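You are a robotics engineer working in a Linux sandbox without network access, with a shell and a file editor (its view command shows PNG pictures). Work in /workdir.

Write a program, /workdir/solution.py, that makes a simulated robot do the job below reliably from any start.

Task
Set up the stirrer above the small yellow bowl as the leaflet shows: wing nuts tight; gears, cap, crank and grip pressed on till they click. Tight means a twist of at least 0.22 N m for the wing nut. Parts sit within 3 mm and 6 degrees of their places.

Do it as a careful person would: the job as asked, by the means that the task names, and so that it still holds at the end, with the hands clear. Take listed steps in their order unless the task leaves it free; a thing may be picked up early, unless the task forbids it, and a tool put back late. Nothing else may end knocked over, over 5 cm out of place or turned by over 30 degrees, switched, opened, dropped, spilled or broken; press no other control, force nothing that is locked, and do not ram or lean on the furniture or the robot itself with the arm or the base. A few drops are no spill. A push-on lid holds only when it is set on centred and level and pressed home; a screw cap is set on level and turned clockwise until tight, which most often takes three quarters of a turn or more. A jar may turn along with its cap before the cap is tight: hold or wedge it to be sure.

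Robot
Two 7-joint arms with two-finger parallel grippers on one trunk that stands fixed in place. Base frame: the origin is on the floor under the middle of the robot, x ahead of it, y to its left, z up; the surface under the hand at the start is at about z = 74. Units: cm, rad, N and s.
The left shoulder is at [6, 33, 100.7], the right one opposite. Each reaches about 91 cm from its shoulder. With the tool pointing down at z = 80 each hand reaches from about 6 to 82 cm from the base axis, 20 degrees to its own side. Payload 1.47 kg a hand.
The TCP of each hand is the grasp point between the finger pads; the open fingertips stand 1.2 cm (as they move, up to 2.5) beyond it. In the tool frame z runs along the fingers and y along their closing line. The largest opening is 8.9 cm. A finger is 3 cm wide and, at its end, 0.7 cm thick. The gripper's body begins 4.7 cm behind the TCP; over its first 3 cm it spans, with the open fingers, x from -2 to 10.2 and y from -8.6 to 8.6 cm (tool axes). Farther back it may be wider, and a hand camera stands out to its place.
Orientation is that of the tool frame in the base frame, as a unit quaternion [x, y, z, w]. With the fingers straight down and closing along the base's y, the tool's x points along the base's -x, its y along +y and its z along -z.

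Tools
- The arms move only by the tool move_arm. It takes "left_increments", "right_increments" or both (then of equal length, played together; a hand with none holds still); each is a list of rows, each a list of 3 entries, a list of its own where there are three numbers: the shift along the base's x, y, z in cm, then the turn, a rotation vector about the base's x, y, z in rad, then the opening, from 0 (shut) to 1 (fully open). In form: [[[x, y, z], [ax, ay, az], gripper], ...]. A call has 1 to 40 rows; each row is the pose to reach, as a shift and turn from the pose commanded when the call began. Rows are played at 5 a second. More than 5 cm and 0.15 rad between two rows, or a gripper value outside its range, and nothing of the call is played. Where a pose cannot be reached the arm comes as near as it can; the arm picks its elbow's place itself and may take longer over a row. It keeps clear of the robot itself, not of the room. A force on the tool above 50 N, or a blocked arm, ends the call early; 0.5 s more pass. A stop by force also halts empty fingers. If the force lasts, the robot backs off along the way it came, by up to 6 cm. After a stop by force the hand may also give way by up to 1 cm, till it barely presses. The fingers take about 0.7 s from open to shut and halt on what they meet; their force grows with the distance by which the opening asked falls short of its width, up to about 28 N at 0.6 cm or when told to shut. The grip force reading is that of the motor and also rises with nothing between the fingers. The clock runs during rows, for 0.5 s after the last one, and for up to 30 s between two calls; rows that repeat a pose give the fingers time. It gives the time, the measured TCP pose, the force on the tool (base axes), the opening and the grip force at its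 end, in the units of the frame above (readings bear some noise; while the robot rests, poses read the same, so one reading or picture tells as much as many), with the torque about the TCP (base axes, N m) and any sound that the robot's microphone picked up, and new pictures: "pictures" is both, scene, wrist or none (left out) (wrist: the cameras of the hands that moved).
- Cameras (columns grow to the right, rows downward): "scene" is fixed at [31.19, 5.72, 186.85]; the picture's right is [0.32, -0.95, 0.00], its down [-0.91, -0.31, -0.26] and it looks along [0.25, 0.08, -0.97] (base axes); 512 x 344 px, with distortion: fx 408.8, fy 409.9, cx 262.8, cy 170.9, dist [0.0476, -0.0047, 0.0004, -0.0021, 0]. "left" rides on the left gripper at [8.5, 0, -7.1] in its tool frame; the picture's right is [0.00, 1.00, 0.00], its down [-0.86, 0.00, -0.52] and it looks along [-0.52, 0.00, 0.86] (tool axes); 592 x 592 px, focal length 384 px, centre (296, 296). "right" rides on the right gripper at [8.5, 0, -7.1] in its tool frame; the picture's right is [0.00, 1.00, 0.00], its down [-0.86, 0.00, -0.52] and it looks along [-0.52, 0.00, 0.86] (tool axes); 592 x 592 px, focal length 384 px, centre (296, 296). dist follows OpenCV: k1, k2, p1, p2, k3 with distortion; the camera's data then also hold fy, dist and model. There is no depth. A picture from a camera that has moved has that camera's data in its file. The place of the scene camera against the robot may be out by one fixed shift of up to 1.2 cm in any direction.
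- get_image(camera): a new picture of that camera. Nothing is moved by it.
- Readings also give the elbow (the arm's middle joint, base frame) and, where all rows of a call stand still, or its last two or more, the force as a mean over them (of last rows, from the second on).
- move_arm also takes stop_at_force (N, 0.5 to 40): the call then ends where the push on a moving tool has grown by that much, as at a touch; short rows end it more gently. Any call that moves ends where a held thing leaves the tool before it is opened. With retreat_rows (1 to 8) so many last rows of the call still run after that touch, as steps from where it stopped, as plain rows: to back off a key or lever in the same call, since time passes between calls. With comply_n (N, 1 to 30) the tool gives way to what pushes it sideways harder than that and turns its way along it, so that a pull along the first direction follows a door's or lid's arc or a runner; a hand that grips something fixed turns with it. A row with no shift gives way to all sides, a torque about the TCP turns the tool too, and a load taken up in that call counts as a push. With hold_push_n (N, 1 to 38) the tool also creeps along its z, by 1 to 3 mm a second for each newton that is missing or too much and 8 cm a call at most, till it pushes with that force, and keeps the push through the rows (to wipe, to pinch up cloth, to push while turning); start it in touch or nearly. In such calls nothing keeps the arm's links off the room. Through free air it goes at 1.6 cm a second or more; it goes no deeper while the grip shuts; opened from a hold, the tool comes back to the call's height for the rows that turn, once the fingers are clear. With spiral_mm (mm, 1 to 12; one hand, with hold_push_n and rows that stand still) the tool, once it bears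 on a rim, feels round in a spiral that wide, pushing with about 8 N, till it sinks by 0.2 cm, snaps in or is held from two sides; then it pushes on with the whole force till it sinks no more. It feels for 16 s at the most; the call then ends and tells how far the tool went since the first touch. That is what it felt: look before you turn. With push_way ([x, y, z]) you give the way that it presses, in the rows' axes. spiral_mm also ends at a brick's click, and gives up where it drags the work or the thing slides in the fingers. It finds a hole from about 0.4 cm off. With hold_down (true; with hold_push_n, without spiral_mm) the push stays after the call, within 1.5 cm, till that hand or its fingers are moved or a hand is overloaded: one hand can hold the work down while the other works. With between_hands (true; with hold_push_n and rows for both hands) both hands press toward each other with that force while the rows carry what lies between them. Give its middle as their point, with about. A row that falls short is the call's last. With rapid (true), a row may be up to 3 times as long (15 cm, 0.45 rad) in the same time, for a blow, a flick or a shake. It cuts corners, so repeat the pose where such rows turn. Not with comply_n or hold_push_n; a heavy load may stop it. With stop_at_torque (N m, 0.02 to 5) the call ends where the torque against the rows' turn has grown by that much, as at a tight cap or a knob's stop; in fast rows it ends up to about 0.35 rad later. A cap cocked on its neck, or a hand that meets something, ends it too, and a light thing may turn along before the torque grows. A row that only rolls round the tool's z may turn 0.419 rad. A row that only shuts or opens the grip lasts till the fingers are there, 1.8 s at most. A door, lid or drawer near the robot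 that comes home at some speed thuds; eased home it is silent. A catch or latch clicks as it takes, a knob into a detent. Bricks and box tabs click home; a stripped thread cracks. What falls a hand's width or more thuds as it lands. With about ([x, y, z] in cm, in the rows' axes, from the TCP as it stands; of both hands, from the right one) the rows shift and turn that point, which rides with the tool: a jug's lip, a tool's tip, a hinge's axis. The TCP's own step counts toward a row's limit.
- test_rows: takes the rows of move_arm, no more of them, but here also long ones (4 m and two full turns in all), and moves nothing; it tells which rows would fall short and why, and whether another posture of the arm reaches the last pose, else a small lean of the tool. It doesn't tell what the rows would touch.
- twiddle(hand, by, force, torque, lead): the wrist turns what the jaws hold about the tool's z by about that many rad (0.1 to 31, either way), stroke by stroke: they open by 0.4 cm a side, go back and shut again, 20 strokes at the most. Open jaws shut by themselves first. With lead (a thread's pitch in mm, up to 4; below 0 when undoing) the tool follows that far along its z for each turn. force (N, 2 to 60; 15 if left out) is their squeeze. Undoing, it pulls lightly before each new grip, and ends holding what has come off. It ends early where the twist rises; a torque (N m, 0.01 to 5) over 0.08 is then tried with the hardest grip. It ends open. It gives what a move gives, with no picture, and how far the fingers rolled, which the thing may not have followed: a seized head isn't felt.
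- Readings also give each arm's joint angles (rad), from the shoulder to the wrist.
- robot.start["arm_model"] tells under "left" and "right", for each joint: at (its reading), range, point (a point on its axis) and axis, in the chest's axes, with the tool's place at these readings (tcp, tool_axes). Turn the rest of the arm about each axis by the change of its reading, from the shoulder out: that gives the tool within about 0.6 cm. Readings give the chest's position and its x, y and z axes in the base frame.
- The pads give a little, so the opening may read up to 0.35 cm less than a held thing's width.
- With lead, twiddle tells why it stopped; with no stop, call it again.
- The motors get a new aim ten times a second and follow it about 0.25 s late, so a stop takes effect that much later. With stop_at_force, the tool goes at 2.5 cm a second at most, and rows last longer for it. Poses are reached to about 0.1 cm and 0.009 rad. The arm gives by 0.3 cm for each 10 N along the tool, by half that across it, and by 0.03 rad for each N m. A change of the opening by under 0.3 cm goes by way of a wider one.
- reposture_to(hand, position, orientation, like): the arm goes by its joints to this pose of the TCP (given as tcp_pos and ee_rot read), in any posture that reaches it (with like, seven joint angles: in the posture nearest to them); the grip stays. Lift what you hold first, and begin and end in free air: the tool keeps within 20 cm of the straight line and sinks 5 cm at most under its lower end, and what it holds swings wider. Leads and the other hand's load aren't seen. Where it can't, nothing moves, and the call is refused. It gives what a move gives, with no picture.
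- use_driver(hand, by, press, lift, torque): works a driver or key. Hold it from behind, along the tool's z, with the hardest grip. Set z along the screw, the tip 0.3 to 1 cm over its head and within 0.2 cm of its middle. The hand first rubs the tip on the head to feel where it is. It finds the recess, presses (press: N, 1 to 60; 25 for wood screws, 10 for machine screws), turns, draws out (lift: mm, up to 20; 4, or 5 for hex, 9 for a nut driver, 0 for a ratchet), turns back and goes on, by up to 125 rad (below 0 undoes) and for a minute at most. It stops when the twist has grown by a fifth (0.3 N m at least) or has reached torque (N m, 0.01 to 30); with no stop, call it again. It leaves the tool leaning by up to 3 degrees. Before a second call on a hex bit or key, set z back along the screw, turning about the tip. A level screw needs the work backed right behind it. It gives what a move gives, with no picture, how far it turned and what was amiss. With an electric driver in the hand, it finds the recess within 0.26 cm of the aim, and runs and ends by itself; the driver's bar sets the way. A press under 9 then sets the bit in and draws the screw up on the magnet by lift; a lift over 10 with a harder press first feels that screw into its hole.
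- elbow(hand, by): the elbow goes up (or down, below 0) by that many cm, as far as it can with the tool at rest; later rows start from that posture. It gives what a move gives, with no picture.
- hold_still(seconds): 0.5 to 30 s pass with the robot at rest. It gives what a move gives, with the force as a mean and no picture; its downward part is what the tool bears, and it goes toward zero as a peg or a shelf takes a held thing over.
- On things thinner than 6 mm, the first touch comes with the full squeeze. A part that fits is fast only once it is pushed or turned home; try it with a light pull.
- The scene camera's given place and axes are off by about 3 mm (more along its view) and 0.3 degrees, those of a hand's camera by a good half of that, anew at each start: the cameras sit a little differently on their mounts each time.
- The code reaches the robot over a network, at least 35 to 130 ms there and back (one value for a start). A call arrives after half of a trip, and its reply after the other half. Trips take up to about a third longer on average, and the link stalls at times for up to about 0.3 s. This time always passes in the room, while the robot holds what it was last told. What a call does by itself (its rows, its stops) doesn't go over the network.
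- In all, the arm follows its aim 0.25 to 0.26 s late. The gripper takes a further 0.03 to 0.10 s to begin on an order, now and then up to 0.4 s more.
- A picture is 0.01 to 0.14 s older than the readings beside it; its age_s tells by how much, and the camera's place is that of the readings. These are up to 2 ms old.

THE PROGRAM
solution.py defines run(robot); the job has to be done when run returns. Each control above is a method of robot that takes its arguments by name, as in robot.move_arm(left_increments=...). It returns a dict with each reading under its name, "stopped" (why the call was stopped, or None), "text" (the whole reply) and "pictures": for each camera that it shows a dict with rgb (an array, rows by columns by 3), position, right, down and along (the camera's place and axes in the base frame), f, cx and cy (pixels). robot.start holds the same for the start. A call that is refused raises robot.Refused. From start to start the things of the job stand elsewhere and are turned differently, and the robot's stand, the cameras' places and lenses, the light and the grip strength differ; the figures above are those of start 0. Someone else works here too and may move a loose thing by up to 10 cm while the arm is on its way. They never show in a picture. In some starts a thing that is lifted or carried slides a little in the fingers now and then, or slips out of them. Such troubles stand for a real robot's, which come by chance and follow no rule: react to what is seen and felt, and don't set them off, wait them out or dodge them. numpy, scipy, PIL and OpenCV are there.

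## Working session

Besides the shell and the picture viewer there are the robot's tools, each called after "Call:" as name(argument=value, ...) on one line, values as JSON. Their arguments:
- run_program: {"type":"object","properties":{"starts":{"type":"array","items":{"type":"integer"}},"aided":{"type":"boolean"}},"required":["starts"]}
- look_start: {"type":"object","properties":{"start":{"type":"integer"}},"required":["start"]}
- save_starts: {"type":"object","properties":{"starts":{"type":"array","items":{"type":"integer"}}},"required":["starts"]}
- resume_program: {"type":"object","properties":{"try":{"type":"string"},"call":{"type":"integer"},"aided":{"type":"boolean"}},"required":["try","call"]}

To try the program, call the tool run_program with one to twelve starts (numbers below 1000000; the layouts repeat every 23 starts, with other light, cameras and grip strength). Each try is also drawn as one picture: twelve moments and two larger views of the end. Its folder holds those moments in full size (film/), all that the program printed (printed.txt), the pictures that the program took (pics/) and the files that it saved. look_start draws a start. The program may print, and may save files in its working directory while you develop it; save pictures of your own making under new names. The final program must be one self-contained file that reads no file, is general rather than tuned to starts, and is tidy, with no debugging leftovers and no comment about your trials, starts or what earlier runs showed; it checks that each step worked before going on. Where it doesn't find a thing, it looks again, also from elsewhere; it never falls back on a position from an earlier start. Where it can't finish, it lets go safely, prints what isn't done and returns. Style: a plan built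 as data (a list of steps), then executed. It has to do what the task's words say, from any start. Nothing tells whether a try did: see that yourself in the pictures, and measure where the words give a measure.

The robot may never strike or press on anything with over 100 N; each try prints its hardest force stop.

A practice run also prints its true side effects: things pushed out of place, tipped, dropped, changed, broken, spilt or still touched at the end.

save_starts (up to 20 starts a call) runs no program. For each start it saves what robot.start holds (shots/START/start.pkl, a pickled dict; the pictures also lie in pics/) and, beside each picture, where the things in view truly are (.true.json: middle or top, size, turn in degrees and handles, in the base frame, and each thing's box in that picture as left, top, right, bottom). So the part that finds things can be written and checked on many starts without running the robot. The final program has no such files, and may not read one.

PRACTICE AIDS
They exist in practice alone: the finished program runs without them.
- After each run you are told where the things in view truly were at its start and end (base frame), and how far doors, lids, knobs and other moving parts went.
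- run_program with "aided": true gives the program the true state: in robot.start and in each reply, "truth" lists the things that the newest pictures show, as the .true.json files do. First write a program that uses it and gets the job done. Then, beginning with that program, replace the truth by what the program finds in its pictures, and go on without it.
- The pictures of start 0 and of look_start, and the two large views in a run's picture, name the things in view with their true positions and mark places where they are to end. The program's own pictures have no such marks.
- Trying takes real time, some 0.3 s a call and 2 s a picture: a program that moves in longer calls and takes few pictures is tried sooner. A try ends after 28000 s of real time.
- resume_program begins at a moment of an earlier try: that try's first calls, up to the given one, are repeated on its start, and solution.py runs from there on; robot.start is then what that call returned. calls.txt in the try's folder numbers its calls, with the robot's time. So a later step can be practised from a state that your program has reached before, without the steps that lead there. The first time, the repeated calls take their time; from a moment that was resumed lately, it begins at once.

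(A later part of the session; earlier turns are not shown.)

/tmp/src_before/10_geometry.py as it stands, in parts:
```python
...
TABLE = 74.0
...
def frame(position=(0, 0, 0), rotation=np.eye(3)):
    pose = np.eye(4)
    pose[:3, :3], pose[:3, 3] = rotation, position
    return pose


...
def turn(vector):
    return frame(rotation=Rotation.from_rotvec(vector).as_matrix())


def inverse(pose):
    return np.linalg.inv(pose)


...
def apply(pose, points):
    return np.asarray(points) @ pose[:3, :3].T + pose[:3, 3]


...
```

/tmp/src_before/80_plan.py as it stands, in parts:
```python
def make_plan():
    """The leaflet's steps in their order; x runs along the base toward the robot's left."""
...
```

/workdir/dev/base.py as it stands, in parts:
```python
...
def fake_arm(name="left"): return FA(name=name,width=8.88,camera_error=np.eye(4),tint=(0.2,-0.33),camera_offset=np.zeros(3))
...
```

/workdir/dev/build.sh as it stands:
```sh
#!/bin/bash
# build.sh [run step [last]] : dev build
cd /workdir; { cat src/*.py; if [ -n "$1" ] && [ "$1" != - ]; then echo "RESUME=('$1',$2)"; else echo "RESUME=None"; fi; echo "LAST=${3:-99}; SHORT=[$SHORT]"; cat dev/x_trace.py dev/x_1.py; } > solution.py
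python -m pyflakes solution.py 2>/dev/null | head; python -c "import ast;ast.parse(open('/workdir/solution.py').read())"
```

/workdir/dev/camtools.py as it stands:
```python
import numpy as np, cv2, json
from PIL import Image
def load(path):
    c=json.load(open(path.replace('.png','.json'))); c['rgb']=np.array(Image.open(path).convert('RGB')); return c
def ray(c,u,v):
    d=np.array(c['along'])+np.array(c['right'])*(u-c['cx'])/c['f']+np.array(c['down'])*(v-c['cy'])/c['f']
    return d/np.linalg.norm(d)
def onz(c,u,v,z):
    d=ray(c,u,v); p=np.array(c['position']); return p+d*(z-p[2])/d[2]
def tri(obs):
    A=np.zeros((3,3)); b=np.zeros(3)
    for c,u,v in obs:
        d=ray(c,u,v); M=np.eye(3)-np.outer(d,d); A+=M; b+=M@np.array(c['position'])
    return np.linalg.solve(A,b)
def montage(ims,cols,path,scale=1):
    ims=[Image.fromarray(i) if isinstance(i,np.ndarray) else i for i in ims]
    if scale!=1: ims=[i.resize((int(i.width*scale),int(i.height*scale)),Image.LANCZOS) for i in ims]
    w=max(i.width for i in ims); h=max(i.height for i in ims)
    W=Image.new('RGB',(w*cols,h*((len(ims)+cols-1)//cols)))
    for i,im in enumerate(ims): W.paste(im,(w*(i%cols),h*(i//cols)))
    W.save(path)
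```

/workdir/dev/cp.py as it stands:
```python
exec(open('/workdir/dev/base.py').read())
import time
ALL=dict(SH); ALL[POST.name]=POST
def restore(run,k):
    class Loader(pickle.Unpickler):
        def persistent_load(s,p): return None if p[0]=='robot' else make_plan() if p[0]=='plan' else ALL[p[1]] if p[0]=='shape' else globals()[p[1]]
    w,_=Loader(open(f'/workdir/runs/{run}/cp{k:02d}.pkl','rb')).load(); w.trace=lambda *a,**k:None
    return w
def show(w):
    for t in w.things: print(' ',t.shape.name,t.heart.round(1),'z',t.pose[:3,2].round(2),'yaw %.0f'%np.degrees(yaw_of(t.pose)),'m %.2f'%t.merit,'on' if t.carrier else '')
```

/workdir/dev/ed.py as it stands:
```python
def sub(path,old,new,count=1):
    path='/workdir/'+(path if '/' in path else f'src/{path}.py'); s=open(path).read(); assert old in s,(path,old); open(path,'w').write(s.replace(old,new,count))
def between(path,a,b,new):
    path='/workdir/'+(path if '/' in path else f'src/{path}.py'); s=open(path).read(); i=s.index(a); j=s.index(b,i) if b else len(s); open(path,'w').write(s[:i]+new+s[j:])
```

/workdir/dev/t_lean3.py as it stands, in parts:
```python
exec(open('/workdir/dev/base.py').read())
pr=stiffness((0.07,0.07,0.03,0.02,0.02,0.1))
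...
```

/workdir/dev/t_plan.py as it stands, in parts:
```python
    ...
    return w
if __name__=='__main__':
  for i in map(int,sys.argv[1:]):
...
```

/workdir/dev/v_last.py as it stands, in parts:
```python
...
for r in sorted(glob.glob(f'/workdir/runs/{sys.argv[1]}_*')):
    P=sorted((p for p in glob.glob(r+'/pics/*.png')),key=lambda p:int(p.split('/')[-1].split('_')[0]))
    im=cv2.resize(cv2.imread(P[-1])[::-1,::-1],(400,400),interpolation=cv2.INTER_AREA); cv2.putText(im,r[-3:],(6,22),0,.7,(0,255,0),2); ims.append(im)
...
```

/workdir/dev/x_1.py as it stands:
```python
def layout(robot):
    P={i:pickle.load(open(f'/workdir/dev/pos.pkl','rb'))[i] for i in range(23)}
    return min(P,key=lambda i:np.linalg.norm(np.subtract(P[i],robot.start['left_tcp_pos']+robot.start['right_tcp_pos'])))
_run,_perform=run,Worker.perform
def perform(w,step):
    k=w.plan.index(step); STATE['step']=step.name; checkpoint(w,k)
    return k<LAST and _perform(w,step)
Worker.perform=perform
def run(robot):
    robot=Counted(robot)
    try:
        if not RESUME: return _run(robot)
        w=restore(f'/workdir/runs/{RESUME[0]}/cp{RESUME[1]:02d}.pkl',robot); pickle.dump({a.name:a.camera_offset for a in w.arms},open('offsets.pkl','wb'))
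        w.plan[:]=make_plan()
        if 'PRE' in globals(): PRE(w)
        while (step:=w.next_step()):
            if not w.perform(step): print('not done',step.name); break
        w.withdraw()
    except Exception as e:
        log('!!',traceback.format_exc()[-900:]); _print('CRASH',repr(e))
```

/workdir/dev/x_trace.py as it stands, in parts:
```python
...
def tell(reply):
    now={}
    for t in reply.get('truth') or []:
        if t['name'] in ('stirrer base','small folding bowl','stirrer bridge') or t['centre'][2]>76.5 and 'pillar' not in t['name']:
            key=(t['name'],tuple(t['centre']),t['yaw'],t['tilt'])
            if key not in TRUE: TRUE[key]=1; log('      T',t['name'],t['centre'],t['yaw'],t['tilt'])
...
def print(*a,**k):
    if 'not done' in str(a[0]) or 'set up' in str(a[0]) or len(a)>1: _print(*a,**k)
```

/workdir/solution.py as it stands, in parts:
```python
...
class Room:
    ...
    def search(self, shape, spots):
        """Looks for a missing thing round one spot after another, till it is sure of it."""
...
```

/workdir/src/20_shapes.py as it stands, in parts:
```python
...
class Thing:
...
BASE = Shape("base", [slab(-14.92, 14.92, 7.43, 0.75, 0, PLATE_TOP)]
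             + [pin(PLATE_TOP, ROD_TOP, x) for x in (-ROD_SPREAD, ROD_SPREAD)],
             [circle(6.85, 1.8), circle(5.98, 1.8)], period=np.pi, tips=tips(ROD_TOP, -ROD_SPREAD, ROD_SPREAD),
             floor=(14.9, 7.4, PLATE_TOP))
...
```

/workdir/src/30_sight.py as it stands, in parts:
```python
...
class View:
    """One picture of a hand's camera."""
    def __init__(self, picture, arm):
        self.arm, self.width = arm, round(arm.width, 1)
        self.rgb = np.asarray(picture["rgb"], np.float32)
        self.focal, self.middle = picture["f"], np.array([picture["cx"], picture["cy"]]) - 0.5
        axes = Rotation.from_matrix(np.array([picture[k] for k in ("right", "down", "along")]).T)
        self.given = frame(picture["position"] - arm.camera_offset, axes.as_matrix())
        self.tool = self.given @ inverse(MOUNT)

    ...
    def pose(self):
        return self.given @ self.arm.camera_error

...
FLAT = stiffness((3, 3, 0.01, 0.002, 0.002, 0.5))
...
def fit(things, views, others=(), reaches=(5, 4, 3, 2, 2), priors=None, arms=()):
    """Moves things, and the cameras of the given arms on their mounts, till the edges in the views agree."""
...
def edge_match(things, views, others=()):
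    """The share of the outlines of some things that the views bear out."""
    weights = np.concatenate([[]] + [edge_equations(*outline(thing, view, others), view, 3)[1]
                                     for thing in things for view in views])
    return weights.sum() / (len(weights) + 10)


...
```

```bash
cd /workdir; cat runs/036_start406/pics/685_right.json; echo; cat dev/truth.py; cat dev/t_bowl.py | head -30; ls runs/036_start406/pics/*.png | xargs -n1 basename | tr '\n' ' '; cat > dev/t_centre.py <<'EOF'
"""t_centre.py batch... : the bowl's offset from the base's middle, from the last pictures of runs"""
exec(open('/workdir/dev/base.py').read())
from truth import things as truth
def pictures(r):
    P=sorted(glob.glob(r+'/pics/*.png'),key=lambda p:int(p.split('/')[-1].split('_')[0]))
    return [p for p in P if 'scene' not in p]
def view_of(p,arms):
    d=json.load(open(p[:-4]+'.json')); d['rgb']=cv2.imread(p)[...,::-1]; d['position']=np.array(d['position']); n=p[:-4].split('_')[-1]
    return View(d,arms.setdefault(n,fake_arm(n)))
def measure(r):
    i=int(r.split('start')[1])%23; g=[t for t in truth(i) if t['name']=='stirrer base'][0]
    yaw=np.radians(g['yaw']); yaw+=np.pi*(np.sin(yaw)<0)
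    base=Thing(BASE,frame((*g['centre'][:2],TABLE))@turn(Z*yaw)); arms={}; P=pictures(r)
    S=[view_of(p,arms) for p in P if 3<int(p.split('/')[-1].split('_')[0])<30][:9]
    fit([],S,(),(16,12,8,5,3,2),arms=list(arms.values())); fit([base],S,(),(8,5,4,3,2,2)); fit([base],S,(),(4,3,2,2),arms=list(arms.values()))
    out=[]
    for V in ([view_of(p,arms) for p in P[-3:]],):
        M={'base':base}
        for s in make_plan(): M[s.name]=Thing(s.shape,M[s.carrier].pose@s.seat)
        O=list(M.values()); bowl=M['bowl']
        fit([base,bowl],V,O,(8,6,4,3,2,2,2),[FLAT,FLAT])
        out.append((apply(inverse(base.pose),bowl.pose[:3,3])[:2],edge_match([base],V,O),edge_match([bowl],V,O)))
    return out
if __name__=='__main__':
  for b in sys.argv[1:]:
    for r in sorted(glob.glob(f'/workdir/runs/{b}*')):
        print(r[-12:],*[f'{o.round(2)} |{np.linalg.norm(o):.2f}| {a:.2f} {b:.2f}' for o,a,b in measure(r)],flush=True)
EOF
export OMP_NUM_THREADS=1 OPENBLAS_NUM_THREADS=1; python dev/t_centre.py 036
```

```text
{"position": [59.63, 13.71, 114.1], "right": [-0.0042, -1.0, -0.0029], "down": [-0.9707, 0.0033, 0.2406], "along": [-0.2405, 0.0038, -0.9707], "f": 384.4, "cx": 296.0, "cy": 296.0, "age_s": 0.122}
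import json,sys,pickle
def things(i):
    out=[]
    for c in ['scene','right','left']:
        d=json.load(open(f'/workdir/shots/{i}/pics/000_{c}.true.json'))
        for t in d['things']:
            if not any(o['name']==t['name'] and o['centre']==t['centre'] for o in out): out.append(t)
    return out
exec(open('/workdir/dev/cp.py').read())
ims=[]
for run,k,shape,n in (('028_start137',5,SPACER,2),('028_start119',3,CLAMP,2)):
    w=restore(run,k)
    V=load_views(f'/workdir/runs/{run}/search{n}.pkl')[0]
    for v in V: a=[a for a in w.arms if a.name==v.arm.name][0]; v.arm.camera_error=a.camera_error; v.arm.tint=a.tint
    log=open(f'/workdir/runs/{run}/log.txt').read()
    import re
    xy=np.array(re.findall(r'route \S+ '+shape.name+r'.* at \[(\S+) (\S+)',log.split('== cp%02d'%k)[1])[0],float)
    w.things.remove(min(w.loose(shape),key=lambda t:np.linalg.norm(t.pose[:2,3]-xy)))
    t0=time.time(); F=find_small([shape],V,w.things,w.spots())
    print(run,[(t.heart.round(1),t.pose[:3,2].round(2),round(t.merit,2)) for t in F],w.mounted['bowl'].pose[:3,3],time.time()-t0)
    for v in V:
        im=draw(v,F or [w.mounted['bowl']],1.5,380,w.things); ims.append(np.ascontiguousarray(im))
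    for t in F:
        w.things.append(t); t0=time.time()
        step=w.next_step(shape); around=w.obstacles(t); c,p=w.route(t,step,around,around)
        print(' route',c,p and (p.arm.name,steepness(p.reach.pose),p.reach.opening,shape.holds.index(p.hold)))
        mv=w.plan_move(t); print(' move',mv and (mv[0].arm.name,mv[0].cost,steepness(mv[0].reach.pose),mv[0].reach.opening),time.time()-t0)
montage(ims,4,'/workdir/pics/a.png',1)
000_left.png 000_right.png 000_scene.png 006_left.png 008_left.png 011_left.png 013_left.png 016_left.png 019_right.png 022_right.png 024_right.png 026_right.png 030_left.png 037_left.png 045_left.png 055_left.png 057_left.png 060_left.png 062_left.png 068_left.png 074_left.png 123_left.png 127_left.png 133_left.png 138_left.png 148_left.png 150_left.png 156_left.png 159_left.png 171_left.png 173_left.png 178_left.png 182_left.png 193_left.png 196_right.png 203_right.png 206_right.png 216_right.png 220_left.png 227_left.png 231_left.png 249_left.png 252_left.png 257_left.png 261_left.png 271_left.png 273_left.png 279_left.png 284_left.png 309_left.png 311_left.png 313_left.png 315_left.png 321_left.png 325_left.png 374_left.png 377_right.png 384_right.png 388_right.png 397_left.png 404_left.png 408_left.png 456_left.png 458_left.png 460_left.png 462_left.png 469_left.png 474_left.png 481_left.png 487_left.png 491_left.png 501_left.png 503_left.png 508_left.png 513_left.png 521_left.png 525_left.png 530_left.png 539_left.png 542_left.png 547_left.png 552_left.png 561_left.png 563_left.png 566_right.png 572_right.png 575_right.png 587_right.png 589_right.png 592_left.png 598_left.png 602_left.png 611_left.png 613_left.png 622_left.png 624_left.png 629_left.png 632_left.png 647_left.png 650_left.png 658_left.png 661_right.png 666_right.png 669_right.png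 680_right.png 682_right.png 685_right.png 036_start400 [-0.17  0.1 ] |0.19| 0.42 0.72
036_start401 [0.23 0.01] |0.23| 0.42 0.72
036_start402 [ 0.01 -0.06] |0.06| 0.38 0.76
036_start403 [-0.04 -0.02] |0.05| 0.40 0.81
036_start404 [-0.03  0.03] |0.04| 0.39 0.75
036_start405 [0.11 0.02] |0.11| 0.45 0.76
036_start406 [-0.22  0.11] |0.25| 0.34 0.51
036_start407 [ 0.07 -0.04] |0.09| 0.45 0.85
036_start408 [ 0.03 -0.01] |0.04| 0.36 0.73
036_start409 [-0.1   0.08] |0.13| 0.43 0.69
036_start410 [0.03 0.06] |0.06| 0.44 0.71
036_start411 [0.04 0.04] |0.06| 0.42 0.72
```

```bash
cd /workdir; export OMP_NUM_THREADS=1 OPENBLAS_NUM_THREADS=1; (python dev/t_centre.py 033 035 > /tmp/c1.txt &  python dev/t_centre.py 034 > /tmp/c2.txt; wait); cat /tmp/c1.txt /tmp/c2.txt
```

```text
033_start300 [-0.02  0.05] |0.05| 0.45 0.67
033_start301 [0.03 0.04] |0.05| 0.37 0.61
033_start302 [-0.06 -0.03] |0.07| 0.41 0.73
033_start303 [0.12 0.1 ] |0.16| 0.50 0.75
033_start304 [0.06 0.1 ] |0.12| 0.44 0.65
033_start305 [0.15 0.09] |0.17| 0.42 0.73
033_start306 [0.04 0.06] |0.07| 0.47 0.72
033_start307 [0.07 0.14] |0.16| 0.42 0.72
033_start308 [ 0.04 -0.02] |0.05| 0.38 0.67
033_start309 [0.03 0.17] |0.18| 0.46 0.61
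033_start310 [-0.06 -0.02] |0.06| 0.33 0.71
033_start311 [ 0.22 -0.02] |0.22| 0.44 0.76
035_start330 [0.06 0.07] |0.09| 0.46 0.72
035_start331 [0.01 0.06] |0.06| 0.39 0.67
035_start332 [0.25 0.01] |0.25| 0.42 0.72
035_start333 [0.12 0.09] |0.15| 0.44 0.66
035_start337 [-0.05 -0.14] |0.15| 0.49 0.63
035_start339 [-0.03  0.08] |0.08| 0.46 0.72
035_start340 [ 0.07 -0.02] |0.07| 0.36 0.42
035_start343 [-0.09  0.01] |0.09| 0.43 0.76
035_start344 [-0.04  0.03] |0.05| 0.51 0.85
035_start345 [0.09 0.05] |0.10| 0.24 0.68
035_start346 [0.02 0.08] |0.08| 0.53 0.84
035_start347 [0.01 0.03] |0.04| 0.37 0.72
034_start312 [-0.07 -0.01] |0.07| 0.42 0.76
034_start313 [0.04 0.06] |0.07| 0.40 0.64
034_start314 [-0.07 -0.02] |0.07| 0.43 0.78
034_start315 [-0.19  0.01] |0.19| 0.41 0.74
034_start316 [0.18 0.02] |0.18| 0.43 0.73
034_start317 [ 0.13 -0.14] |0.19| 0.24 0.48
034_start318 [-0.14  0.2 ] |0.24| 0.53 0.75
034_start319 [0.1  0.01] |0.10| 0.37 0.68
034_start320 [-0.09 -0.05] |0.10| 0.47 0.77
034_start321 [-0.08  0.12] |0.14| 0.57 0.73
034_start322 [-0.06  0.09] |0.11| 0.51 0.75
034_start323 [ 0.05 -0.01] |0.05| 0.36 0.69
```

```bash
cd /workdir; for r in runs/035_start3{30,33,45,47}; do echo "== $r"; awk '/== cp00/,/== cp01/' $r/log.txt | grep -vE '~ row [0-9]+ : force \| $' | sed -E 's/ +/ /g' | cut -c1-170 | head -40; done
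```

```text
== runs/035_start330
 90 == cp00 call 38 bowl
 90 route 3.0 bowl left direct=True hold 1 cost 1.50 steep 0.62 open 3.2 at [33.2 48.8 74.0]
 100 T stirrer bridge [68.0, -26.9, 74.6] -135.0 0
 100 hover bowl d[0.01 0.04 -0.01][0.2 0.1 0.0] edge 0.70 #4
 106 closed bowl w 1.22 F[-0.2 -0.2 0.2] T[-0.02 -0.04 -0.04] j7 -1.36
 106 T small folding bowl [33.3, 48.7, 78.1] -94.0 1
 106 anchor bowl d[-0.03 -0.13 0.07][0.0 0.9 -0.7] edge 0.72 #5
 115 T small folding bowl [44.7, 14.3, 85.5] -121.0 0
 115 held bowl d[0.16 0.01 0.10][0.2 -0.3 0.0] edge 0.77 #6
 115 stirrer 0.55 284 [-0.16 -0.02 0. 0. ]
 115 carrier tips d[0.00 0.00 0.00][0.0 0.0 0.0] edge 0.00 #6
 118 above bowl d[0.02 -0.06 0.05][-0.0 -0.0 -0.1] w 1.22 F[0.5 0.3 -1.1] T[0.06 -0.11 0.03] j7 -0.95
 120 sunk bowl d[0.04 -0.02 -0.05][0.1 -0.2 0.4] w 1.22 F[0.3 -0.1 -0.7] T[0.08 -0.12 0.00] j7 -0.95
 123 sunk bowl d[0.05 -0.04 0.21][-0.1 0.1 -0.1] w 1.22 F[-0.1 -0.5 0.9] T[0.03 -0.04 -0.02] j7 -0.96
 126 T small folding bowl [44.6, 14.3, 79.5] -121.0 0
 126 stirrer 0.61 258 [ 0.04 0.03 -0. -0. ]
 126 mounted bowl d[0.01 0.02 -0.03][-0.0 -0.1 -0.0] edge 0.68 #7
 126 carrier tips d[0.05 -0.04 -0.00][-0.0 0.0 -0.0] edge 0.45 #7
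 126 == cp01 call 59 left pillar
== runs/035_start333
 121 == cp00 call 58 bowl
 121 route 3.0 bowl left direct=True hold 1 cost 1.53 steep 0.63 open 3.2 at [39.4 50.0 74.0]
 133 hover bowl d[-0.05 0.05 -0.01][0.3 -0.1 0.0] edge 0.69 #7
 139 closed bowl w 1.29 F[-0.0 0.0 0.3] T[0.06 -0.03 -0.02] j7 -1.29
 139 T small folding bowl [39.4, 50.1, 78.1] 109.0 0
 139 anchor bowl d[-0.02 -0.09 0.12][-0.2 0.1 -0.0] edge 0.75 #8
 148 T small folding bowl [50.0, 15.2, 85.4] 93.0 0
 148 held bowl d[0.08 0.02 -0.03][0.1 -0.2 -0.0] edge 0.74 #9
 148 stirrer 0.59 327 [-0.13 -0.01 0. 0. ]
 148 carrier tips d[0.02 0.02 -0.00][-0.0 -0.0 -0.0] edge 0.47 #9
 151 above bowl d[-0.03 -0.02 0.03][-0.0 0.0 -0.0] w 1.29 F[1.2 1.0 -1.8] T[0.12 -0.12 0.02] j7 -0.83
 153 sunk bowl d[-0.04 0.05 -0.00][0.1 -0.0 -0.1] w 1.29 F[0.5 -0.1 -1.3] T[0.12 -0.08 -0.01] j7 -0.84
 155 sunk bowl d[-0.03 0.01 0.12][-0.0 0.0 -0.0] w 1.29 F[0.2 0.5 -1.3] T[0.07 -0.12 0.00] j7 -0.85
 159 T small folding bowl [49.9, 15.1, 79.5] 93.0 0
 159 stirrer 0.64 330 [ 0.01 -0.01 0. 0. ]
 159 mounted bowl d[-0.02 0.07 -0.02][-0.0 -0.1 -0.0] edge 0.72 #10
 159 carrier tips d[0.06 -0.04 -0.00][-0.0 -0.0 -0.0] edge 0.58 #10
 159 == cp01 call 80 left pillar
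== runs/035_start345
 148 == cp00 call 64 bowl
 148 route 3.1 bowl left direct=True hold 0 cost 1.54 steep 0.62 open 3.2 at [53.0 51.8 74.0]
 153 hover bowl d[0.08 -0.14 0.01][0.0 0.0 0.0] edge 0.62 #8
 159 closed bowl w 1.04 F[0.1 0.3 0.2] T[0.13 -0.01 -0.01] j7 2.26
 159 T small folding bowl [52.8, 51.5, 78.2] 78.0 1
 159 anchor bowl d[-0.05 -0.05 0.07][-0.4 -0.2 -0.0] edge 0.49 #9
 173 T small folding bowl [66.8, 17.8, 85.0] -143.0 1
 173 held bowl d[0.04 -0.06 -0.12][-0.5 -0.4 0.0] edge 0.46 #10
 173 stirrer 0.50 357 [-0.06 -0.01 0. 0. ]
 173 carrier tips d[-0.01 0.01 0.00][0.0 -0.0 -0.0] edge 0.46 #10
 176 above bowl d[-0.11 0.02 -0.13][-0.0 0.1 0.2] w 1.04 F[0.7 -0.9 -1.4] T[-0.12 0.10 -0.03] j7 0.52
 178 sunk bowl d[-0.00 0.08 -0.04][-0.0 0.1 0.2] w 1.04 F[0.4 -0.1 -2.7] T[-0.13 0.06 0.00] j7 0.53
 180 sunk bowl d[-0.04 0.00 0.42][0.0 -0.2 0.1] w 1.04 F[-0.3 0.1 0.7] T[-0.06 -0.08 0.02] j7 0.55
 183 sunk bowl d[-0.06 -0.03 0.46][0.2 -0.3 0.1] w 1.04 F[-1.6 -0.6 -0.5] T[-0.03 0.03 0.04] j7 0.55
 186 sunk bowl d[-0.02 -0.00 0.41][0.1 -0.0 0.3] w 1.04 F[-1.2 -1.1 -1.4] T[-0.11 0.02 0.01] j7 0.54
 188 sunk bowl d[0.10 0.01 0.43][0.1 -0.3 -0.0] w 1.04 F[-0.2 -0.3 0.0] T[-0.11 -0.05 0.04] j7 0.55
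 191 sunk bowl d[0.11 -0.01 0.45][0.3 -0.1 0.0] w 1.04 F[0.1 0.0 -0.1] T[-0.09 -0.04 0.02] j7 0.54
 194 sunk bowl d[0.07 -0.07 0.42][-0.0 -0.1 0.3] w 1.04 F[-0.1 0.7 0.7] T[-0.04 -0.03 0.04] j7 0.54
 196 sunk bowl d[-0.04 -0.01 0.48][-0.2 0.0 0.0] w 1.04 F[-2.7 -1.8 -1.4] T[-0.15 0.14 0.03] j7 0.53
 199 sunk bowl d[-0.04 -0.04 0.48][0.3 -0.1 0.0] w 1.04 F[-3.0 -1.9 -0.6] T[-0.09 0.14 0.17] j7 0.54
 202 sunk bowl d[0.17 -0.05 0.42][0.2 -0.5 0.0] w 1.04 F[0.5 0.0 -0.4] T[-0.12 0.04 0.03] j7 0.55
 205 sunk bowl d[0.04 0.03 0.44][-0.1 -0.5 0.0] w 1.04 F[0.3 0.5 0.2] T[-0.04 0.01 -0.02] j7 0.55
 207 sunk bowl d[0.06 -0.00 0.45][0.1 -0.6 0.0] w 1.04 F[-0.6 0.4 0.9] T[-0.07 -0.05 -0.01] j7 0.55
 210 sunk bowl d[0.05 -0.01 0.44][-0.0 -0.0 0.0] w 1.04 F[0.4 0.4 0.0] T[-0.04 -0.08 -0.01] j7 0.53
 212 sunk bowl d[0.05 -0.03 0.40][0.2 -0.7 0.1] w 1.04 F[-0.7 1.1 0.4] T[-0.04 -0.02 -0.01] j7 0.56
 216 T small folding bowl [66.5, 17.8, 79.6] -143.0 1
 216 stirrer 0.63 331 [-0.03 -0.13 -0. -0.01]
 216 mounted bowl d[0.12 0.30 0.12][1.1 -0.4 -0.0] edge 0.59 #11
 218 stirrer 0.56 199 [0.14 0.13 0. 0. ]
 218 mounted bowl d[0.05 0.27 0.07][1.2 0.2 0.0] edge 0.77 #12
 222 stirrer 0.61 263 [-0.07 -0.01 0. 0. ]
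 222 mounted bowl d[0.10 0.27 0.09][1.1 -0.2 0.0] edge 0.78 #13
 222 !! the bowl is not home
 222 route 3.1 bowl right direct=True hold 1 cost 1.57 steep 0.62 open 3.2 at [66.5 18.0 75.5]
 231 hover bowl d[-0.05 -0.06 0.00][0.0 0.0 0.0] edge 0.68 #14
 239 closed bowl w 1.24 F[-0.1 -0.1 -0.2] T[0.02 0.15 0.00] j7 -0.03
 239 T small folding bowl [66.4, 17.9, 79.6] -142.0 0
 239 anchor bowl d[-0.07 -0.00 0.13][-0.6 0.1 -0.7] edge 0.72 #15
 244 T small folding bowl [66.6, 17.8, 85.5] -127.0 1
 244 held bowl d[-0.04 0.00 0.01][-0.0 -0.0 -0.0] edge 0.72 #16
== runs/035_start347
 90 == cp00 call 40 bowl
 90 route 3.0 bowl left direct=True hold 1 cost 1.50 steep 0.63 open 3.2 at [37.2 61.0 74.0]
 96 T stirrer bridge [64.9, 66.0, 74.6] -180.0 0
 96 hover bowl d[0.00 0.02 -0.00][0.1 0.0 0.0] edge 0.71 #4
 100 closed bowl w 1.28 F[-0.2 0.1 -0.0] T[0.01 -0.07 -0.03] j7 -1.13
 100 T small folding bowl [37.3, 60.9, 78.1] 48.0 1
 100 anchor bowl d[0.06 -0.04 0.04][0.1 0.6 0.0] edge 0.77 #5
 110 T small folding bowl [47.9, 17.4, 85.1] -4.0 0
 110 held bowl d[0.04 -0.03 0.03][-0.0 -0.0 -0.0] edge 0.76 #6
 110 stirrer 0.57 292 [-0.06 0.02 0. 0. ]
 110 carrier tips d[0.00 0.00 0.00][0.0 0.0 0.0] edge 0.00 #6
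 113 above bowl d[-0.04 -0.07 0.07][0.0 -0.0 0.0] w 1.28 F[-0.6 -0.2 -2.1] T[0.07 -0.10 -0.02] j7 -0.89
 115 sunk bowl d[-0.13 -0.04 0.01][0.1 0.1 0.0] w 1.28 F[1.5 -0.8 -2.8] T[0.08 -0.10 0.03] j7 -0.89
 117 sunk bowl d[-0.02 -0.03 0.14][-0.1 0.2 0.0] w 1.28 F[0.2 0.6 2.3] T[-0.06 -0.01 -0.03] j7 -0.90
 121 T small folding bowl [47.8, 17.7, 79.5] -4.0 0
 121 stirrer 0.66 296 [ 0.01 0.04 -0. 0. ]
 121 mounted bowl d[-0.01 -0.03 -0.02][-0.1 -0.0 0.0] edge 0.70 #7
 121 carrier tips d[0.05 -0.04 -0.00][-0.0 0.0 -0.0] edge 0.48 #7
 121 == cp01 call 59 left pillar
```

```bash
cd /workdir; bash dev/build.sh - 0 1; tail -c 1500 solution.py | head -5; grep -n "^LAST=" solution.py
```

```text
']=Loader(open(path,'rb')).load()
    for a in w.arms:
        a.chain.roll_sense=np.sign(a.chain.axes[6]@a.chain.tool[:3,2]); a.opening=a.width; a.__dict__.setdefault('shunned',[])
    w.__dict__.setdefault('plan',make_plan()); w.__dict__.setdefault('cleared',[]); w.feet=[Thing(POST, shift(*arm.chain.points[0][:2], TABLE)) for arm in w.arms]
    return w
2443:LAST=1; SHORT=[]
```

Call:
run_program(starts=[406,401,400,345,318,311], aided=true)

```text
start 406: the program ran to its end; ended at 136 s after 65 calls; force stops 0; side effects: none; picture: runs/037_start406/film.png
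truly, at the start (base frame, cm): stirrer base middle [54.3, 18.9, 81.7], turned -90.0 degrees; small folding bowl middle [44.2, 59.1, 78.1], turned 159.0 degrees; stirrer bridge middle [38.6, 13.1, 74.6], turned -82.0 degrees; red beater middle [75.6, 42.5, 75.7], turned 100.0 degrees; long pillar middle [29.7, 2.6, 78.1], turned -93.0 degrees; rim clamp middle [78.7, -17.1, 74.5], turned 74.0 degrees; short spacer middle [70.7, 7.5, 75.1], turned -168.0 degrees; white beater middle [74.0, 31.5, 75.7], turned 144.0 degrees; long pillar middle [58.2, -7.2, 78.1], turned -109.0 degrees; rim clamp middle [36.9, -19.9, 74.5], turned 131.0 degrees; short spacer middle [38.4, -13.8, 75.1], turned -58.0 degrees; wing nut middle [68.9, 1.0, 75.1], turned 14.0 degrees; wing nut middle [76.3, -9.6, 75.1], turned 150.0 degrees; beater gear middle [44.3, -31.1, 75.0], turned -121.0 degrees; beater gear middle [49.5, -2.1, 75.0], turned 157.0 degrees; spindle cap middle [45.5, -21.0, 74.7], turned 105.0 degrees
truly, at the end (base frame, cm): stirrer base middle [54.3, 18.9, 81.7], turned -90.0 degrees; small folding bowl middle [54.4, 19.0, 79.5], turned 118.0 degrees; stirrer bridge middle [70.9, 66.0, 74.6], turned 180.0 degrees; red beater middle [75.6, 42.5, 75.7], turned 100.0 degrees; long pillar middle [29.7, 2.6, 78.1], turned -93.0 degrees; rim clamp middle [78.7, -17.1, 74.5], turned 74.0 degrees; short spacer middle [70.7, 7.5, 75.1], turned -168.0 degrees; white beater middle [74.0, 31.5, 75.7], turned 144.0 degrees; long pillar middle [58.2, -7.2, 78.1], turned -109.0 degrees; rim clamp middle [36.9, -19.9, 74.5], turned 131.0 degrees; short spacer middle [38.4, -13.8, 75.1], turned -58.0 degrees; wing nut middle [68.9, 1.0, 75.1], turned 14.0 degrees; wing nut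 middle [76.3, -9.6, 75.1], turned 150.0 degrees; beater gear middle [44.3, -31.1, 75.0], turned -121.0 degrees; beater gear middle [49.5, -2.1, 75.0], turned 157.0 degrees; spindle cap middle [45.5, -21.0, 74.7], turned 105.0 degrees
not done: left pillar, right pillar, left rim clamp, right rim clamp, left spacer, right spacer, bridge, left wing nut, right wing nut, white beater, red beater, left gear, right gear, cap, crank, grip

start 401: the program ran to its end; ended at 128 s after 65 calls; force stops 0; side effects: none; picture: runs/037_start401/film.png
truly, at the start (base frame, cm): stirrer base middle [50.3, 17.1, 81.7], turned -86.0 degrees; small folding bowl middle [41.3, 53.2, 78.1], turned 92.0 degrees; stirrer bridge middle [36.3, 17.9, 74.6], turned -89.0 degrees; red beater middle [30.0, 37.8, 75.7], turned -19.0 degrees; long pillar middle [30.7, -22.4, 78.1], turned -166.0 degrees; rim clamp middle [27.8, -4.9, 74.5], turned 78.0 degrees; short spacer middle [49.7, -14.7, 75.1], turned -85.0 degrees; white beater middle [64.0, 52.5, 75.7], turned -149.0 degrees; long pillar middle [74.3, -16.6, 78.1], turned -145.0 degrees; rim clamp middle [43.9, -2.2, 74.5], turned 155.0 degrees; short spacer middle [42.4, -28.1, 75.1], turned -36.0 degrees; wing nut middle [37.1, -31.9, 75.1], turned 151.0 degrees; wing nut middle [44.9, -9.2, 75.1], turned 147.0 degrees; beater gear middle [30.4, -13.9, 75.0], turned 131.0 degrees; beater gear middle [49.0, -32.8, 75.0], turned 84.0 degrees; spindle cap middle [50.5, -4.7, 74.7], turned -23.0 degrees
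truly, at the end (base frame, cm): stirrer base middle [50.3, 17.1, 81.7], turned -86.0 degrees; small folding bowl middle [50.3, 17.2, 79.5], turned 82.0 degrees; stirrer bridge middle [35.0, 5.8, 74.6], turned -90.0 degrees; red beater middle [30.0, 37.8, 75.7], turned -19.0 degrees; long pillar middle [30.7, -22.4, 78.1], turned -166.0 degrees; rim clamp middle [27.8, -4.9, 74.5], turned 78.0 degrees; short spacer middle [49.7, -14.7, 75.1], turned -85.0 degrees; white beater middle [64.0, 52.5, 75.7], turned -149.0 degrees; rim clamp middle [43.9, -2.2, 74.5], turned 155.0 degrees; short spacer middle [42.4, -28.1, 75.1], turned -36.0 degrees; wing nut middle [37.1, -31.9, 75.1], turned 151.0 degrees; wing nut middle [44.9, -9.2, 75.1], turned 147.0 degrees; beater gear middle [30.4, -13.9, 75.0], turned 131.0 degrees; beater gear middle [49.0, -32.8, 75.0], turned 84.0 degrees; spindle cap middle [50.5, -4.7, 74.7], turned -23.0 degrees; stirrer crank middle [63.3, -28.9, 75.0], turned -83.0 degrees
not done: left pillar, right pillar, left rim clamp, right rim clamp, left spacer, right spacer, bridge, left wing nut, right wing nut, white beater, red beater, left gear, right gear, cap, crank, grip

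start 400: the program ran to its end; ended at 220 s after 103 calls; force stops 0; side effects: none; picture: runs/037_start400/film.png
truly, at the start (base frame, cm): stirrer base middle [57.8, 15.7, 81.7], turned 97.0 degrees; small folding bowl middle [45.5, 51.6, 78.1], turned 44.0 degrees; stirrer bridge middle [74.8, 18.1, 74.6], turned -89.0 degrees; red beater middle [82.9, 47.7, 75.7], turned -161.0 degrees; long pillar middle [49.9, -28.0, 78.1], turned -145.0 degrees; rim clamp middle [55.5, -7.5, 74.5], turned -179.0 degrees; short spacer middle [46.2, -14.1, 75.1], turned -32.0 degrees; white beater middle [67.1, 55.5, 75.8], turned 70.0 degrees; long pillar middle [61.4, -16.5, 78.1], turned 93.0 degrees; rim clamp middle [44.2, 11.3, 74.5], turned 98.0 degrees; short spacer middle [43.5, 4.1, 75.1], turned 54.0 degrees; wing nut middle [49.9, -34.6, 75.1], turned 135.0 degrees; wing nut middle [48.3, -5.6, 75.1], turned -170.0 degrees; beater gear middle [74.1, -15.0, 75.0], turned -23.0 degrees; beater gear middle [40.3, -16.7, 75.0], turned -180.0 degrees; spindle cap middle [39.5, -6.5, 74.7], turned 150.0 degrees
truly, at the end (base frame, cm): stirrer base middle [57.8, 15.7, 81.7], turned 97.0 degrees; small folding bowl middle [57.8, 15.6, 79.5], turned 3.0 degrees; stirrer bridge middle [65.1, 66.0, 74.6], turned 0.0 degrees; red beater middle [82.9, 47.7, 75.7], turned -161.0 degrees; white beater middle [44.0, 29.5, 75.6], turned -174.0 degrees; rim clamp middle [56.0, 39.0, 74.5], turned 1.0 degrees; short spacer middle [43.5, 4.1, 75.1], turned 54.0 degrees; wing nut middle [49.9, -34.6, 75.1], turned 135.0 degrees; beater gear middle [74.1, -15.0, 75.0], turned -23.0 degrees; beater gear middle [40.3, -16.7, 75.0], turned -180.0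 degrees; stirrer crank middle [79.3, -24.4, 75.6], turned -31.0 degrees
not done: left pillar, right pillar, left rim clamp, right rim clamp, left spacer, right spacer, bridge, left wing nut, right wing nut, white beater, red beater, left gear, right gear, cap, crank, grip

start 345: the program ran to its end; ended at 172 s after 80 calls; force stops 0; side effects: none; picture: runs/037_start345/film.png
truly, at the start (base frame, cm): stirrer base middle [66.4, 17.7, 81.7], turned -88.0 degrees; small folding bowl middle [53.0, 51.7, 78.1], turned 80.0 degrees; stirrer bridge middle [52.3, 15.0, 74.6], turned 94.0 degrees; red beater middle [74.4, 59.7, 75.7], turned -103.0 degrees; long pillar middle [59.3, -10.5, 78.1], turned -44.0 degrees; rim clamp middle [44.9, -22.7, 74.5], turned -117.0 degrees; short spacer middle [50.5, -18.4, 75.1], turned 61.0 degrees; white beater middle [82.8, 48.3, 75.7], turned 130.0 degrees; long pillar middle [78.4, -7.3, 78.1], turned -162.0 degrees; rim clamp middle [73.0, -34.3, 74.5], turned 87.0 degrees; short spacer middle [51.4, -13.6, 75.1], turned 2.0 degrees; wing nut middle [61.7, -25.8, 75.1], turned 17.0 degrees; wing nut middle [68.1, -12.7, 75.1], turned 38.0 degrees; beater gear middle [44.0, -12.7, 75.0], turned -99.0 degrees; beater gear middle [48.1, -36.1, 75.0], turned -137.0 degrees; spindle cap middle [63.2, -4.5, 74.7], turned 31.0 degrees
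truly, at the end (base frame, cm): stirrer base middle [66.4, 17.7, 81.7], turned -88.0 degrees; small folding bowl middle [66.5, 17.6, 79.5], turned 21.0 degrees; stirrer bridge middle [50.1, 6.0, 74.6], turned 90.0 degrees; red beater middle [74.4, 59.7, 75.7], turned -103.0 degrees; rim clamp middle [44.9, -22.7, 74.5], turned -117.0 degrees; white beater middle [52.3, 32.5, 75.6], turned 140.0 degrees; beater gear middle [44.0, -12.7, 75.0], turned -99.0 degrees; beater gear middle [48.1, -36.1, 75.0], turned -137.0 degrees; crank grip middle [40.3, -33.5, 75.4], turned 61.0 degrees
not done: left pillar, right pillar, left rim clamp, right rim clamp, left spacer, right spacer, bridge, left wing nut, right wing nut, white beater, red beater, left gear, right gear, cap, crank, grip

start 318: the program ran to its end; ended at 139 s after 66 calls; force stops 0; side effects: none; picture: runs/037_start318/film.png
truly, at the start (base frame, cm): stirrer base middle [50.0, 20.0, 81.7], turned -90.0 degrees; small folding bowl middle [39.8, 52.6, 78.1], turned -172.0 degrees; stirrer bridge middle [31.9, 20.8, 74.6], turned -85.0 degrees; red beater middle [63.8, 56.5, 75.8], turned -21.0 degrees; long pillar middle [42.5, -1.7, 78.1], turned 108.0 degrees; rim clamp middle [62.5, 4.6, 74.5], turned 144.0 degrees; short spacer middle [37.8, -4.5, 75.1], turned 179.0 degrees; white beater middle [53.3, 66.5, 75.7], turned -175.0 degrees; long pillar middle [29.5, -19.6, 78.1], turned 146.0 degrees; rim clamp middle [34.0, -12.7, 74.5], turned 25.0 degrees; short spacer middle [57.5, -31.0, 75.1], turned -21.0 degrees; wing nut middle [50.3, -21.1, 75.1], turned -77.0 degrees; wing nut middle [44.4, -19.9, 75.1], turned 75.0 degrees; beater gear middle [28.8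, 0.2, 75.0], turned -115.0 degrees; beater gear middle [43.8, -8.9, 75.0], turned 90.0 degrees; spindle cap middle [33.8, -6.7, 74.7], turned -176.0 degrees
truly, at the end (base frame, cm): stirrer base middle [50.0, 20.0, 81.7], turned -90.0 degrees; small folding bowl middle [49.9, 20.1, 79.5], turned 66.0 degrees; stirrer bridge middle [65.1, -14.8, 74.6], turned 90.0 degrees; red beater middle [63.8, 56.5, 75.8], turned -21.0 degrees; long pillar middle [42.5, -1.7, 78.1], turned 108.0 degrees; rim clamp middle [62.5, 4.6, 74.5], turned 144.0 degrees; short spacer middle [37.8, -4.5, 75.1], turned 179.0 degrees; white beater middle [53.3, 66.5, 75.7], turned -175.0 degrees; long pillar middle [29.5, -19.6, 78.1], turned 146.0 degrees; rim clamp middle [34.0, -12.7, 74.5], turned 25.0 degrees; wing nut middle [44.4, -19.9, 75.1], turned 75.0 degrees; beater gear middle [28.8, 0.2, 75.0], turned -115.0 degrees; spindle cap middle [33.8, -6.7, 74.7], turned -176.0 degrees; stirrer crank middle [48.3, -0.4, 75.6], turned -137.0 degrees; crank grip middle [36.9, -23.3, 75.4], turned 85.0 degrees
not done: left pillar, right pillar, left rim clamp, right rim clamp, left spacer, right spacer, bridge, left wing nut, right wing nut, white beater, red beater, left gear, right gear, cap, crank, grip

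start 311: the program ran to its end; ended at 128 s after 61 calls; force stops 0; side effects: none; picture: runs/037_start311/film.png
truly, at the start (base frame, cm): stirrer base middle [55.0, 15.0, 81.7], turned -90.0 degrees; small folding bowl middle [41.6, 52.0, 78.1], turned -32.0 degrees; stirrer bridge middle [39.0, 15.0, 74.6], turned -90.0 degrees; red beater middle [48.7, 32.1, 76.3], turned 22.0 degrees; long pillar middle [77.0, -26.4, 78.1], turned -27.0 degrees; rim clamp middle [67.5, 21.4, 74.5], turned 43.0 degrees; short spacer middle [38.6, -3.0, 75.1], turned 108.0 degrees; white beater middle [72.4, 50.8, 75.7], turned -55.0 degrees; long pillar middle [47.7, -3.2, 78.1], turned 98.0 degrees; rim clamp middle [75.1, -18.8, 74.5], turned -100.0 degrees; short spacer middle [53.1, -20.4, 75.1], turned -82.0 degrees; wing nut middle [34.4, -36.4, 75.1], turned 13.0 degrees; wing nut middle [49.0, -9.5, 75.1], turned 152.0 degrees; beater gear middle [56.4, -31.7, 75.0], turned 151.0 degrees; beater gear middle [41.7, -22.6, 75.0], turned -76.0 degrees; spindle cap middle [73.7, -11.4, 74.7], turned 5.0 degrees
truly, at the end (base frame, cm): stirrer base middle [55.0, 15.0, 81.7], turned -90.0 degrees; small folding bowl middle [55.0, 15.1, 79.5], turned -61.0 degrees; stirrer bridge middle [62.1, 66.1, 74.6], turned 0.0 degrees; red beater middle [48.7, 32.1, 76.3], turned 22.0 degrees; long pillar middle [77.0, -26.4, 78.1], turned -27.0 degrees; rim clamp middle [67.5, 21.4, 74.5], turned 43.0 degrees; short spacer middle [38.6, -3.0, 75.1], turned 108.0 degrees; white beater middle [72.4, 50.8, 75.7], turned -55.0 degrees; long pillar middle [47.7, -3.2, 78.1], turned 98.0 degrees; rim clamp middle [75.1, -18.8, 74.5], turned -100.0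 degrees; short spacer middle [53.1, -20.4, 75.1], turned -82.0 degrees; wing nut middle [34.4, -36.4, 75.1], turned 13.0 degrees; wing nut middle [49.0, -9.5, 75.1], turned 152.0 degrees; beater gear middle [56.4, -31.7, 75.0], turned 151.0 degrees; beater gear middle [41.7, -22.6, 75.0], turned -76.0 degrees; stirrer crank middle [67.6, -9.1, 75.6], turned -40.0 degrees
not done: left pillar, right pillar, left rim clamp, right rim clamp, left spacer, right spacer, bridge, left wing nut, right wing nut, white beater, red beater, left gear, right gear, cap, crank, grip
```

```bash
cd /workdir; cp dev/solution_036.py solution.py; for r in runs/037_*; do echo "== $r"; awk '/== cp00/,/== cp01/' $r/log.txt | grep -E 'anchor|held|above|sunk|mounted|!!|T small' | sed -E 's/ +/ /g; s/ j7.*//' | cut -c1-150 | head -14; done; echo; echo "last sink heights in earlier logs"; grep -h -B3 'mounted bowl' runs/03[0-5]_*/log.txt 2>/dev/null | head -0; python - <<'EOF'
import glob,re
H=[]
for p in sorted(glob.glob('/workdir/runs/0[23]*/log.txt'))[-130:]:
    L=[l for l in open(p) if 'sunk bowl' in l or 'mounted bowl' in l or 'above bowl' in l]
    seq=[];
    for l in L:
        if 'above' in l: seq=[]
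        elif 'sunk' in l: seq.append(float(re.search(r'd\[\S+ \S+ (\S+)\]',l)[1]))
        elif seq:
            m=[float(x) for x in re.search(r'd\[(\S+) (\S+) (\S+)\]',l).groups()]
            H.append((p.split('/')[3],len(seq),seq[-1],m)); seq=[]
print(len(H))
for h in H:
    if h[1]>3: print(h)
import numpy as np
print(np.percentile([h[2] for h in H if h[1]<=3],[0,10,50,90,100]))
EOF
```

```text
== runs/037_start311
 103 T small folding bowl [41.7, 51.9, 78.1] -31.0 0
 103 anchor bowl d[0.13 -0.00 0.03][0.4 0.2 0.0] edge 0.73 #5
 113 T small folding bowl [55.0, 15.1, 85.6] -62.0 0
 113 held bowl d[-0.05 -0.01 0.04][-0.1 0.1 -0.0] edge 0.73 #6
 116 above bowl d[0.05 -0.07 -0.02][0.0 -0.1 0.1] w 1.26 F[0.0 0.4 -2.2] T[0.11 -0.10 0.01]
 118 sunk bowl d[-0.12 -0.06 -0.12][0.0 0.2 -0.3] w 1.26 F[0.0 0.6 -1.7] T[0.14 -0.14 -0.03]
 120 sunk bowl d[-0.02 -0.03 0.13][-0.2 -0.0 0.0] w 1.26 F[-0.5 0.9 2.0] T[0.09 0.06 0.01]
 124 T small folding bowl [55.0, 15.1, 79.5] -61.0 0
 124 mounted bowl d[0.05 0.06 -0.01][-0.0 -0.0 -0.0] edge 0.69 #7
== runs/037_start318
 111 T small folding bowl [39.7, 52.6, 78.1] -173.0 1
 111 anchor bowl d[-0.09 0.06 0.08][-0.4 -0.3 1.3] edge 0.74 #5
 122 T small folding bowl [50.1, 19.9, 85.7] 66.0 0
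 122 held bowl d[0.09 -0.01 0.04][-0.1 0.2 0.0] edge 0.76 #6
 127 above bowl d[0.07 0.06 -0.11][-0.3 -0.0 -0.3] w 1.17 F[-0.8 0.7 -2.5] T[-0.12 -0.09 0.00]
 129 sunk bowl d[-0.12 0.03 0.10][0.4 0.1 0.2] w 1.17 F[0.4 -0.5 -2.0] T[-0.12 -0.04 0.02]
 131 sunk bowl d[0.04 0.10 0.17][0.2 0.0 -0.0] w 1.17 F[-0.3 0.0 -0.1] T[-0.02 -0.04 0.00]
 136 T small folding bowl [49.9, 20.1, 79.5] 66.0 0
 136 mounted bowl d[-0.01 0.11 0.02][-0.1 -0.1 0.0] edge 0.69 #7
== runs/037_start345
 150 T small folding bowl [53.1, 51.7, 78.1] 79.0 1
 150 anchor bowl d[-0.01 0.07 0.04][0.7 0.2 0.0] edge 0.52 #8
 159 T small folding bowl [66.6, 17.7, 85.8] 21.0 1
 159 held bowl d[-0.02 -0.12 0.10][0.0 0.7 0.0] edge 0.74 #9
 162 above bowl d[0.11 -0.02 0.04][0.1 0.0 -0.2] w 1.27 F[0.4 -0.1 -2.5] T[-0.08 0.08 0.01]
 164 sunk bowl d[0.13 0.05 0.01][0.2 -0.2 0.3] w 1.27 F[-0.5 -0.4 -1.7] T[-0.13 0.09 -0.01]
 166 sunk bowl d[0.12 -0.03 0.13][-0.2 0.1 -0.1] w 1.27 F[1.0 0.5 -0.5] T[-0.09 -0.04 -0.02]
 170 T small folding bowl [66.5, 17.6, 79.5] 21.0 0
 170 mounted bowl d[0.14 0.01 0.04][-0.1 -0.1 -0.0] edge 0.64 #10
== runs/037_start400
 195 T small folding bowl [45.7, 51.7, 78.1] 42.0 1
 195 anchor bowl d[-0.01 0.19 -0.06][0.2 0.8 0.7] edge 0.58 #11
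 204 T small folding bowl [57.9, 15.6, 88.5] 3.0 0
 204 held bowl d[-0.01 -0.09 0.02][-0.1 0.2 -0.0] edge 0.76 #12
 207 above bowl d[0.01 -0.04 -0.01][0.0 -0.0 0.1] w 1.06 F[-1.4 -0.8 -2.0] T[-0.15 0.04 -0.01]
 209 sunk bowl d[0.03 0.04 -0.01][0.0 -0.0 0.1] w 1.06 F[0.3 0.7 -2.2] T[-0.14 0.05 0.02]
 211 sunk bowl d[-0.02 0.00 0.07][0.1 -0.0 0.1] w 1.06 F[-0.4 0.7 -0.2] T[-0.06 0.03 -0.01]
 215 T small folding bowl [57.8, 15.6, 79.5] 3.0 0
 215 mounted bowl d[-0.06 -0.03 -0.03][-0.0 -0.0 -0.0] edge 0.66 #13
== runs/037_start401
 102 T small folding bowl [41.4, 53.1, 78.1] 93.0 1
 102 anchor bowl d[0.01 -0.12 0.02][-0.2 0.7 -0.7] edge 0.59 #5
 111 T small folding bowl [50.4, 17.1, 88.5] 81.0 0
 111 held bowl d[0.09 0.03 0.08][0.3 -0.0 -0.0] edge 0.73 #6
 116 above bowl d[0.09 0.07 0.03][-0.2 -0.2 0.0] w 1.10 F[-0.2 0.0 -2.2] T[0.11 -0.06 0.01]
 118 sunk bowl d[-0.07 -0.10 -0.12][0.2 0.3 -0.0] w 1.10 F[0.1 0.4 -1.8] T[0.15 -0.09 0.03]
 120 sunk bowl d[-0.04 -0.06 0.12][-0.3 -0.0 -0.0] w 1.10 F[1.5 1.0 0.9] T[0.05 -0.07 0.05]
 124 T small folding bowl [50.3, 17.2, 79.5] 82.0 0
 124 mounted bowl d[0.05 0.03 0.00][-0.2 -0.1 0.0] edge 0.70 #7
== runs/037_start406
 109 T small folding bowl [44.2, 59.0, 78.1] 159.0 0
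 109 anchor bowl d[0.07 0.09 0.05][0.4 0.2 -1.3] edge 0.77 #5
 118 T small folding bowl [54.3, 18.9, 85.2] 115.0 0
 118 held bowl d[-0.02 0.01 -0.03][0.0 0.0 -0.0] edge 0.79 #6
 121 above bowl d[-0.03 0.08 -0.02][0.3 0.3 0.1] w 1.24 F[-0.5 0.2 -2.1] T[0.11 -0.09 0.01]
 123 sunk bowl d[-0.02 0.01 -0.12][-0.0 -0.1 0.1] w 1.24 F[0.4 0.4 -1.3] T[0.11 -0.11 0.01]
 125 sunk bowl d[-0.05 -0.02 0.37][-0.1 0.2 -0.3] w 1.24 F[-0.4 -1.0 -1.4] T[0.03 -0.10 0.01]
 128 sunk bowl d[0.13 0.01 0.31][-0.5 -0.3 -0.0] w 1.24 F[-0.5 0.7 -0.3] T[0.01 -0.06 -0.04]
 132 T small folding bowl [54.4, 19.0, 79.5] 118.0 0
 132 mounted bowl d[0.03 0.01 0.05][-0.0 0.1 0.0] edge 0.67 #7

last sink heights in earlier logs
74
('032_start159', 19, 0.44, [-0.08, 0.08, 0.05])
('035_start345', 14, 0.4, [0.12, 0.3, 0.12])
[0.01  0.071 0.13  0.199 0.35 ]
```

```bash
cd /workdir; cat > /tmp/e.py <<'EOF'
from ed import sub
sub('70_work','''PECKS = np.array([(0, 0, 0)] + [(radius * math.cos(angle), radius * math.sin(angle), 0)
                                for radius, count in ((1, 6), (1.9, 11)) for angle in np.arange(count) * 10 * np.pi / count])
''','''PECKS = np.array([(radius * math.cos(angle), radius * math.sin(angle), 0)
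                  for radius, count in ((0, 1), (1, 6), (1.9, 11), (0, 1)) for angle in np.arange(count) * 10 * np.pi / count])
''')
EOF
PYTHONPATH=dev python /tmp/e.py; python - <<'EOF'
import cv2,numpy as np,glob
r='/workdir/runs/036_start406/pics/'
N='589_right 592_left 598_left 602_left 611_left 613_left 622_left 624_left 629_left 632_left 647_left 650_left 658_left 661_right 680_right 682_right'.split()
ims=[]
for n in N:
    im=cv2.resize(cv2.imread(r+n+'.png')[::-1,::-1],(400,400),interpolation=cv2.INTER_AREA); cv2.putText(im,n,(6,22),0,.7,(0,255,0),2); ims.append(im)
cv2.imwrite('/workdir/pics/a.png',np.vstack([np.hstack(ims[i:i+4]) for i in range(0,len(ims),4)]))
EOF
```

```text
(no output)
```

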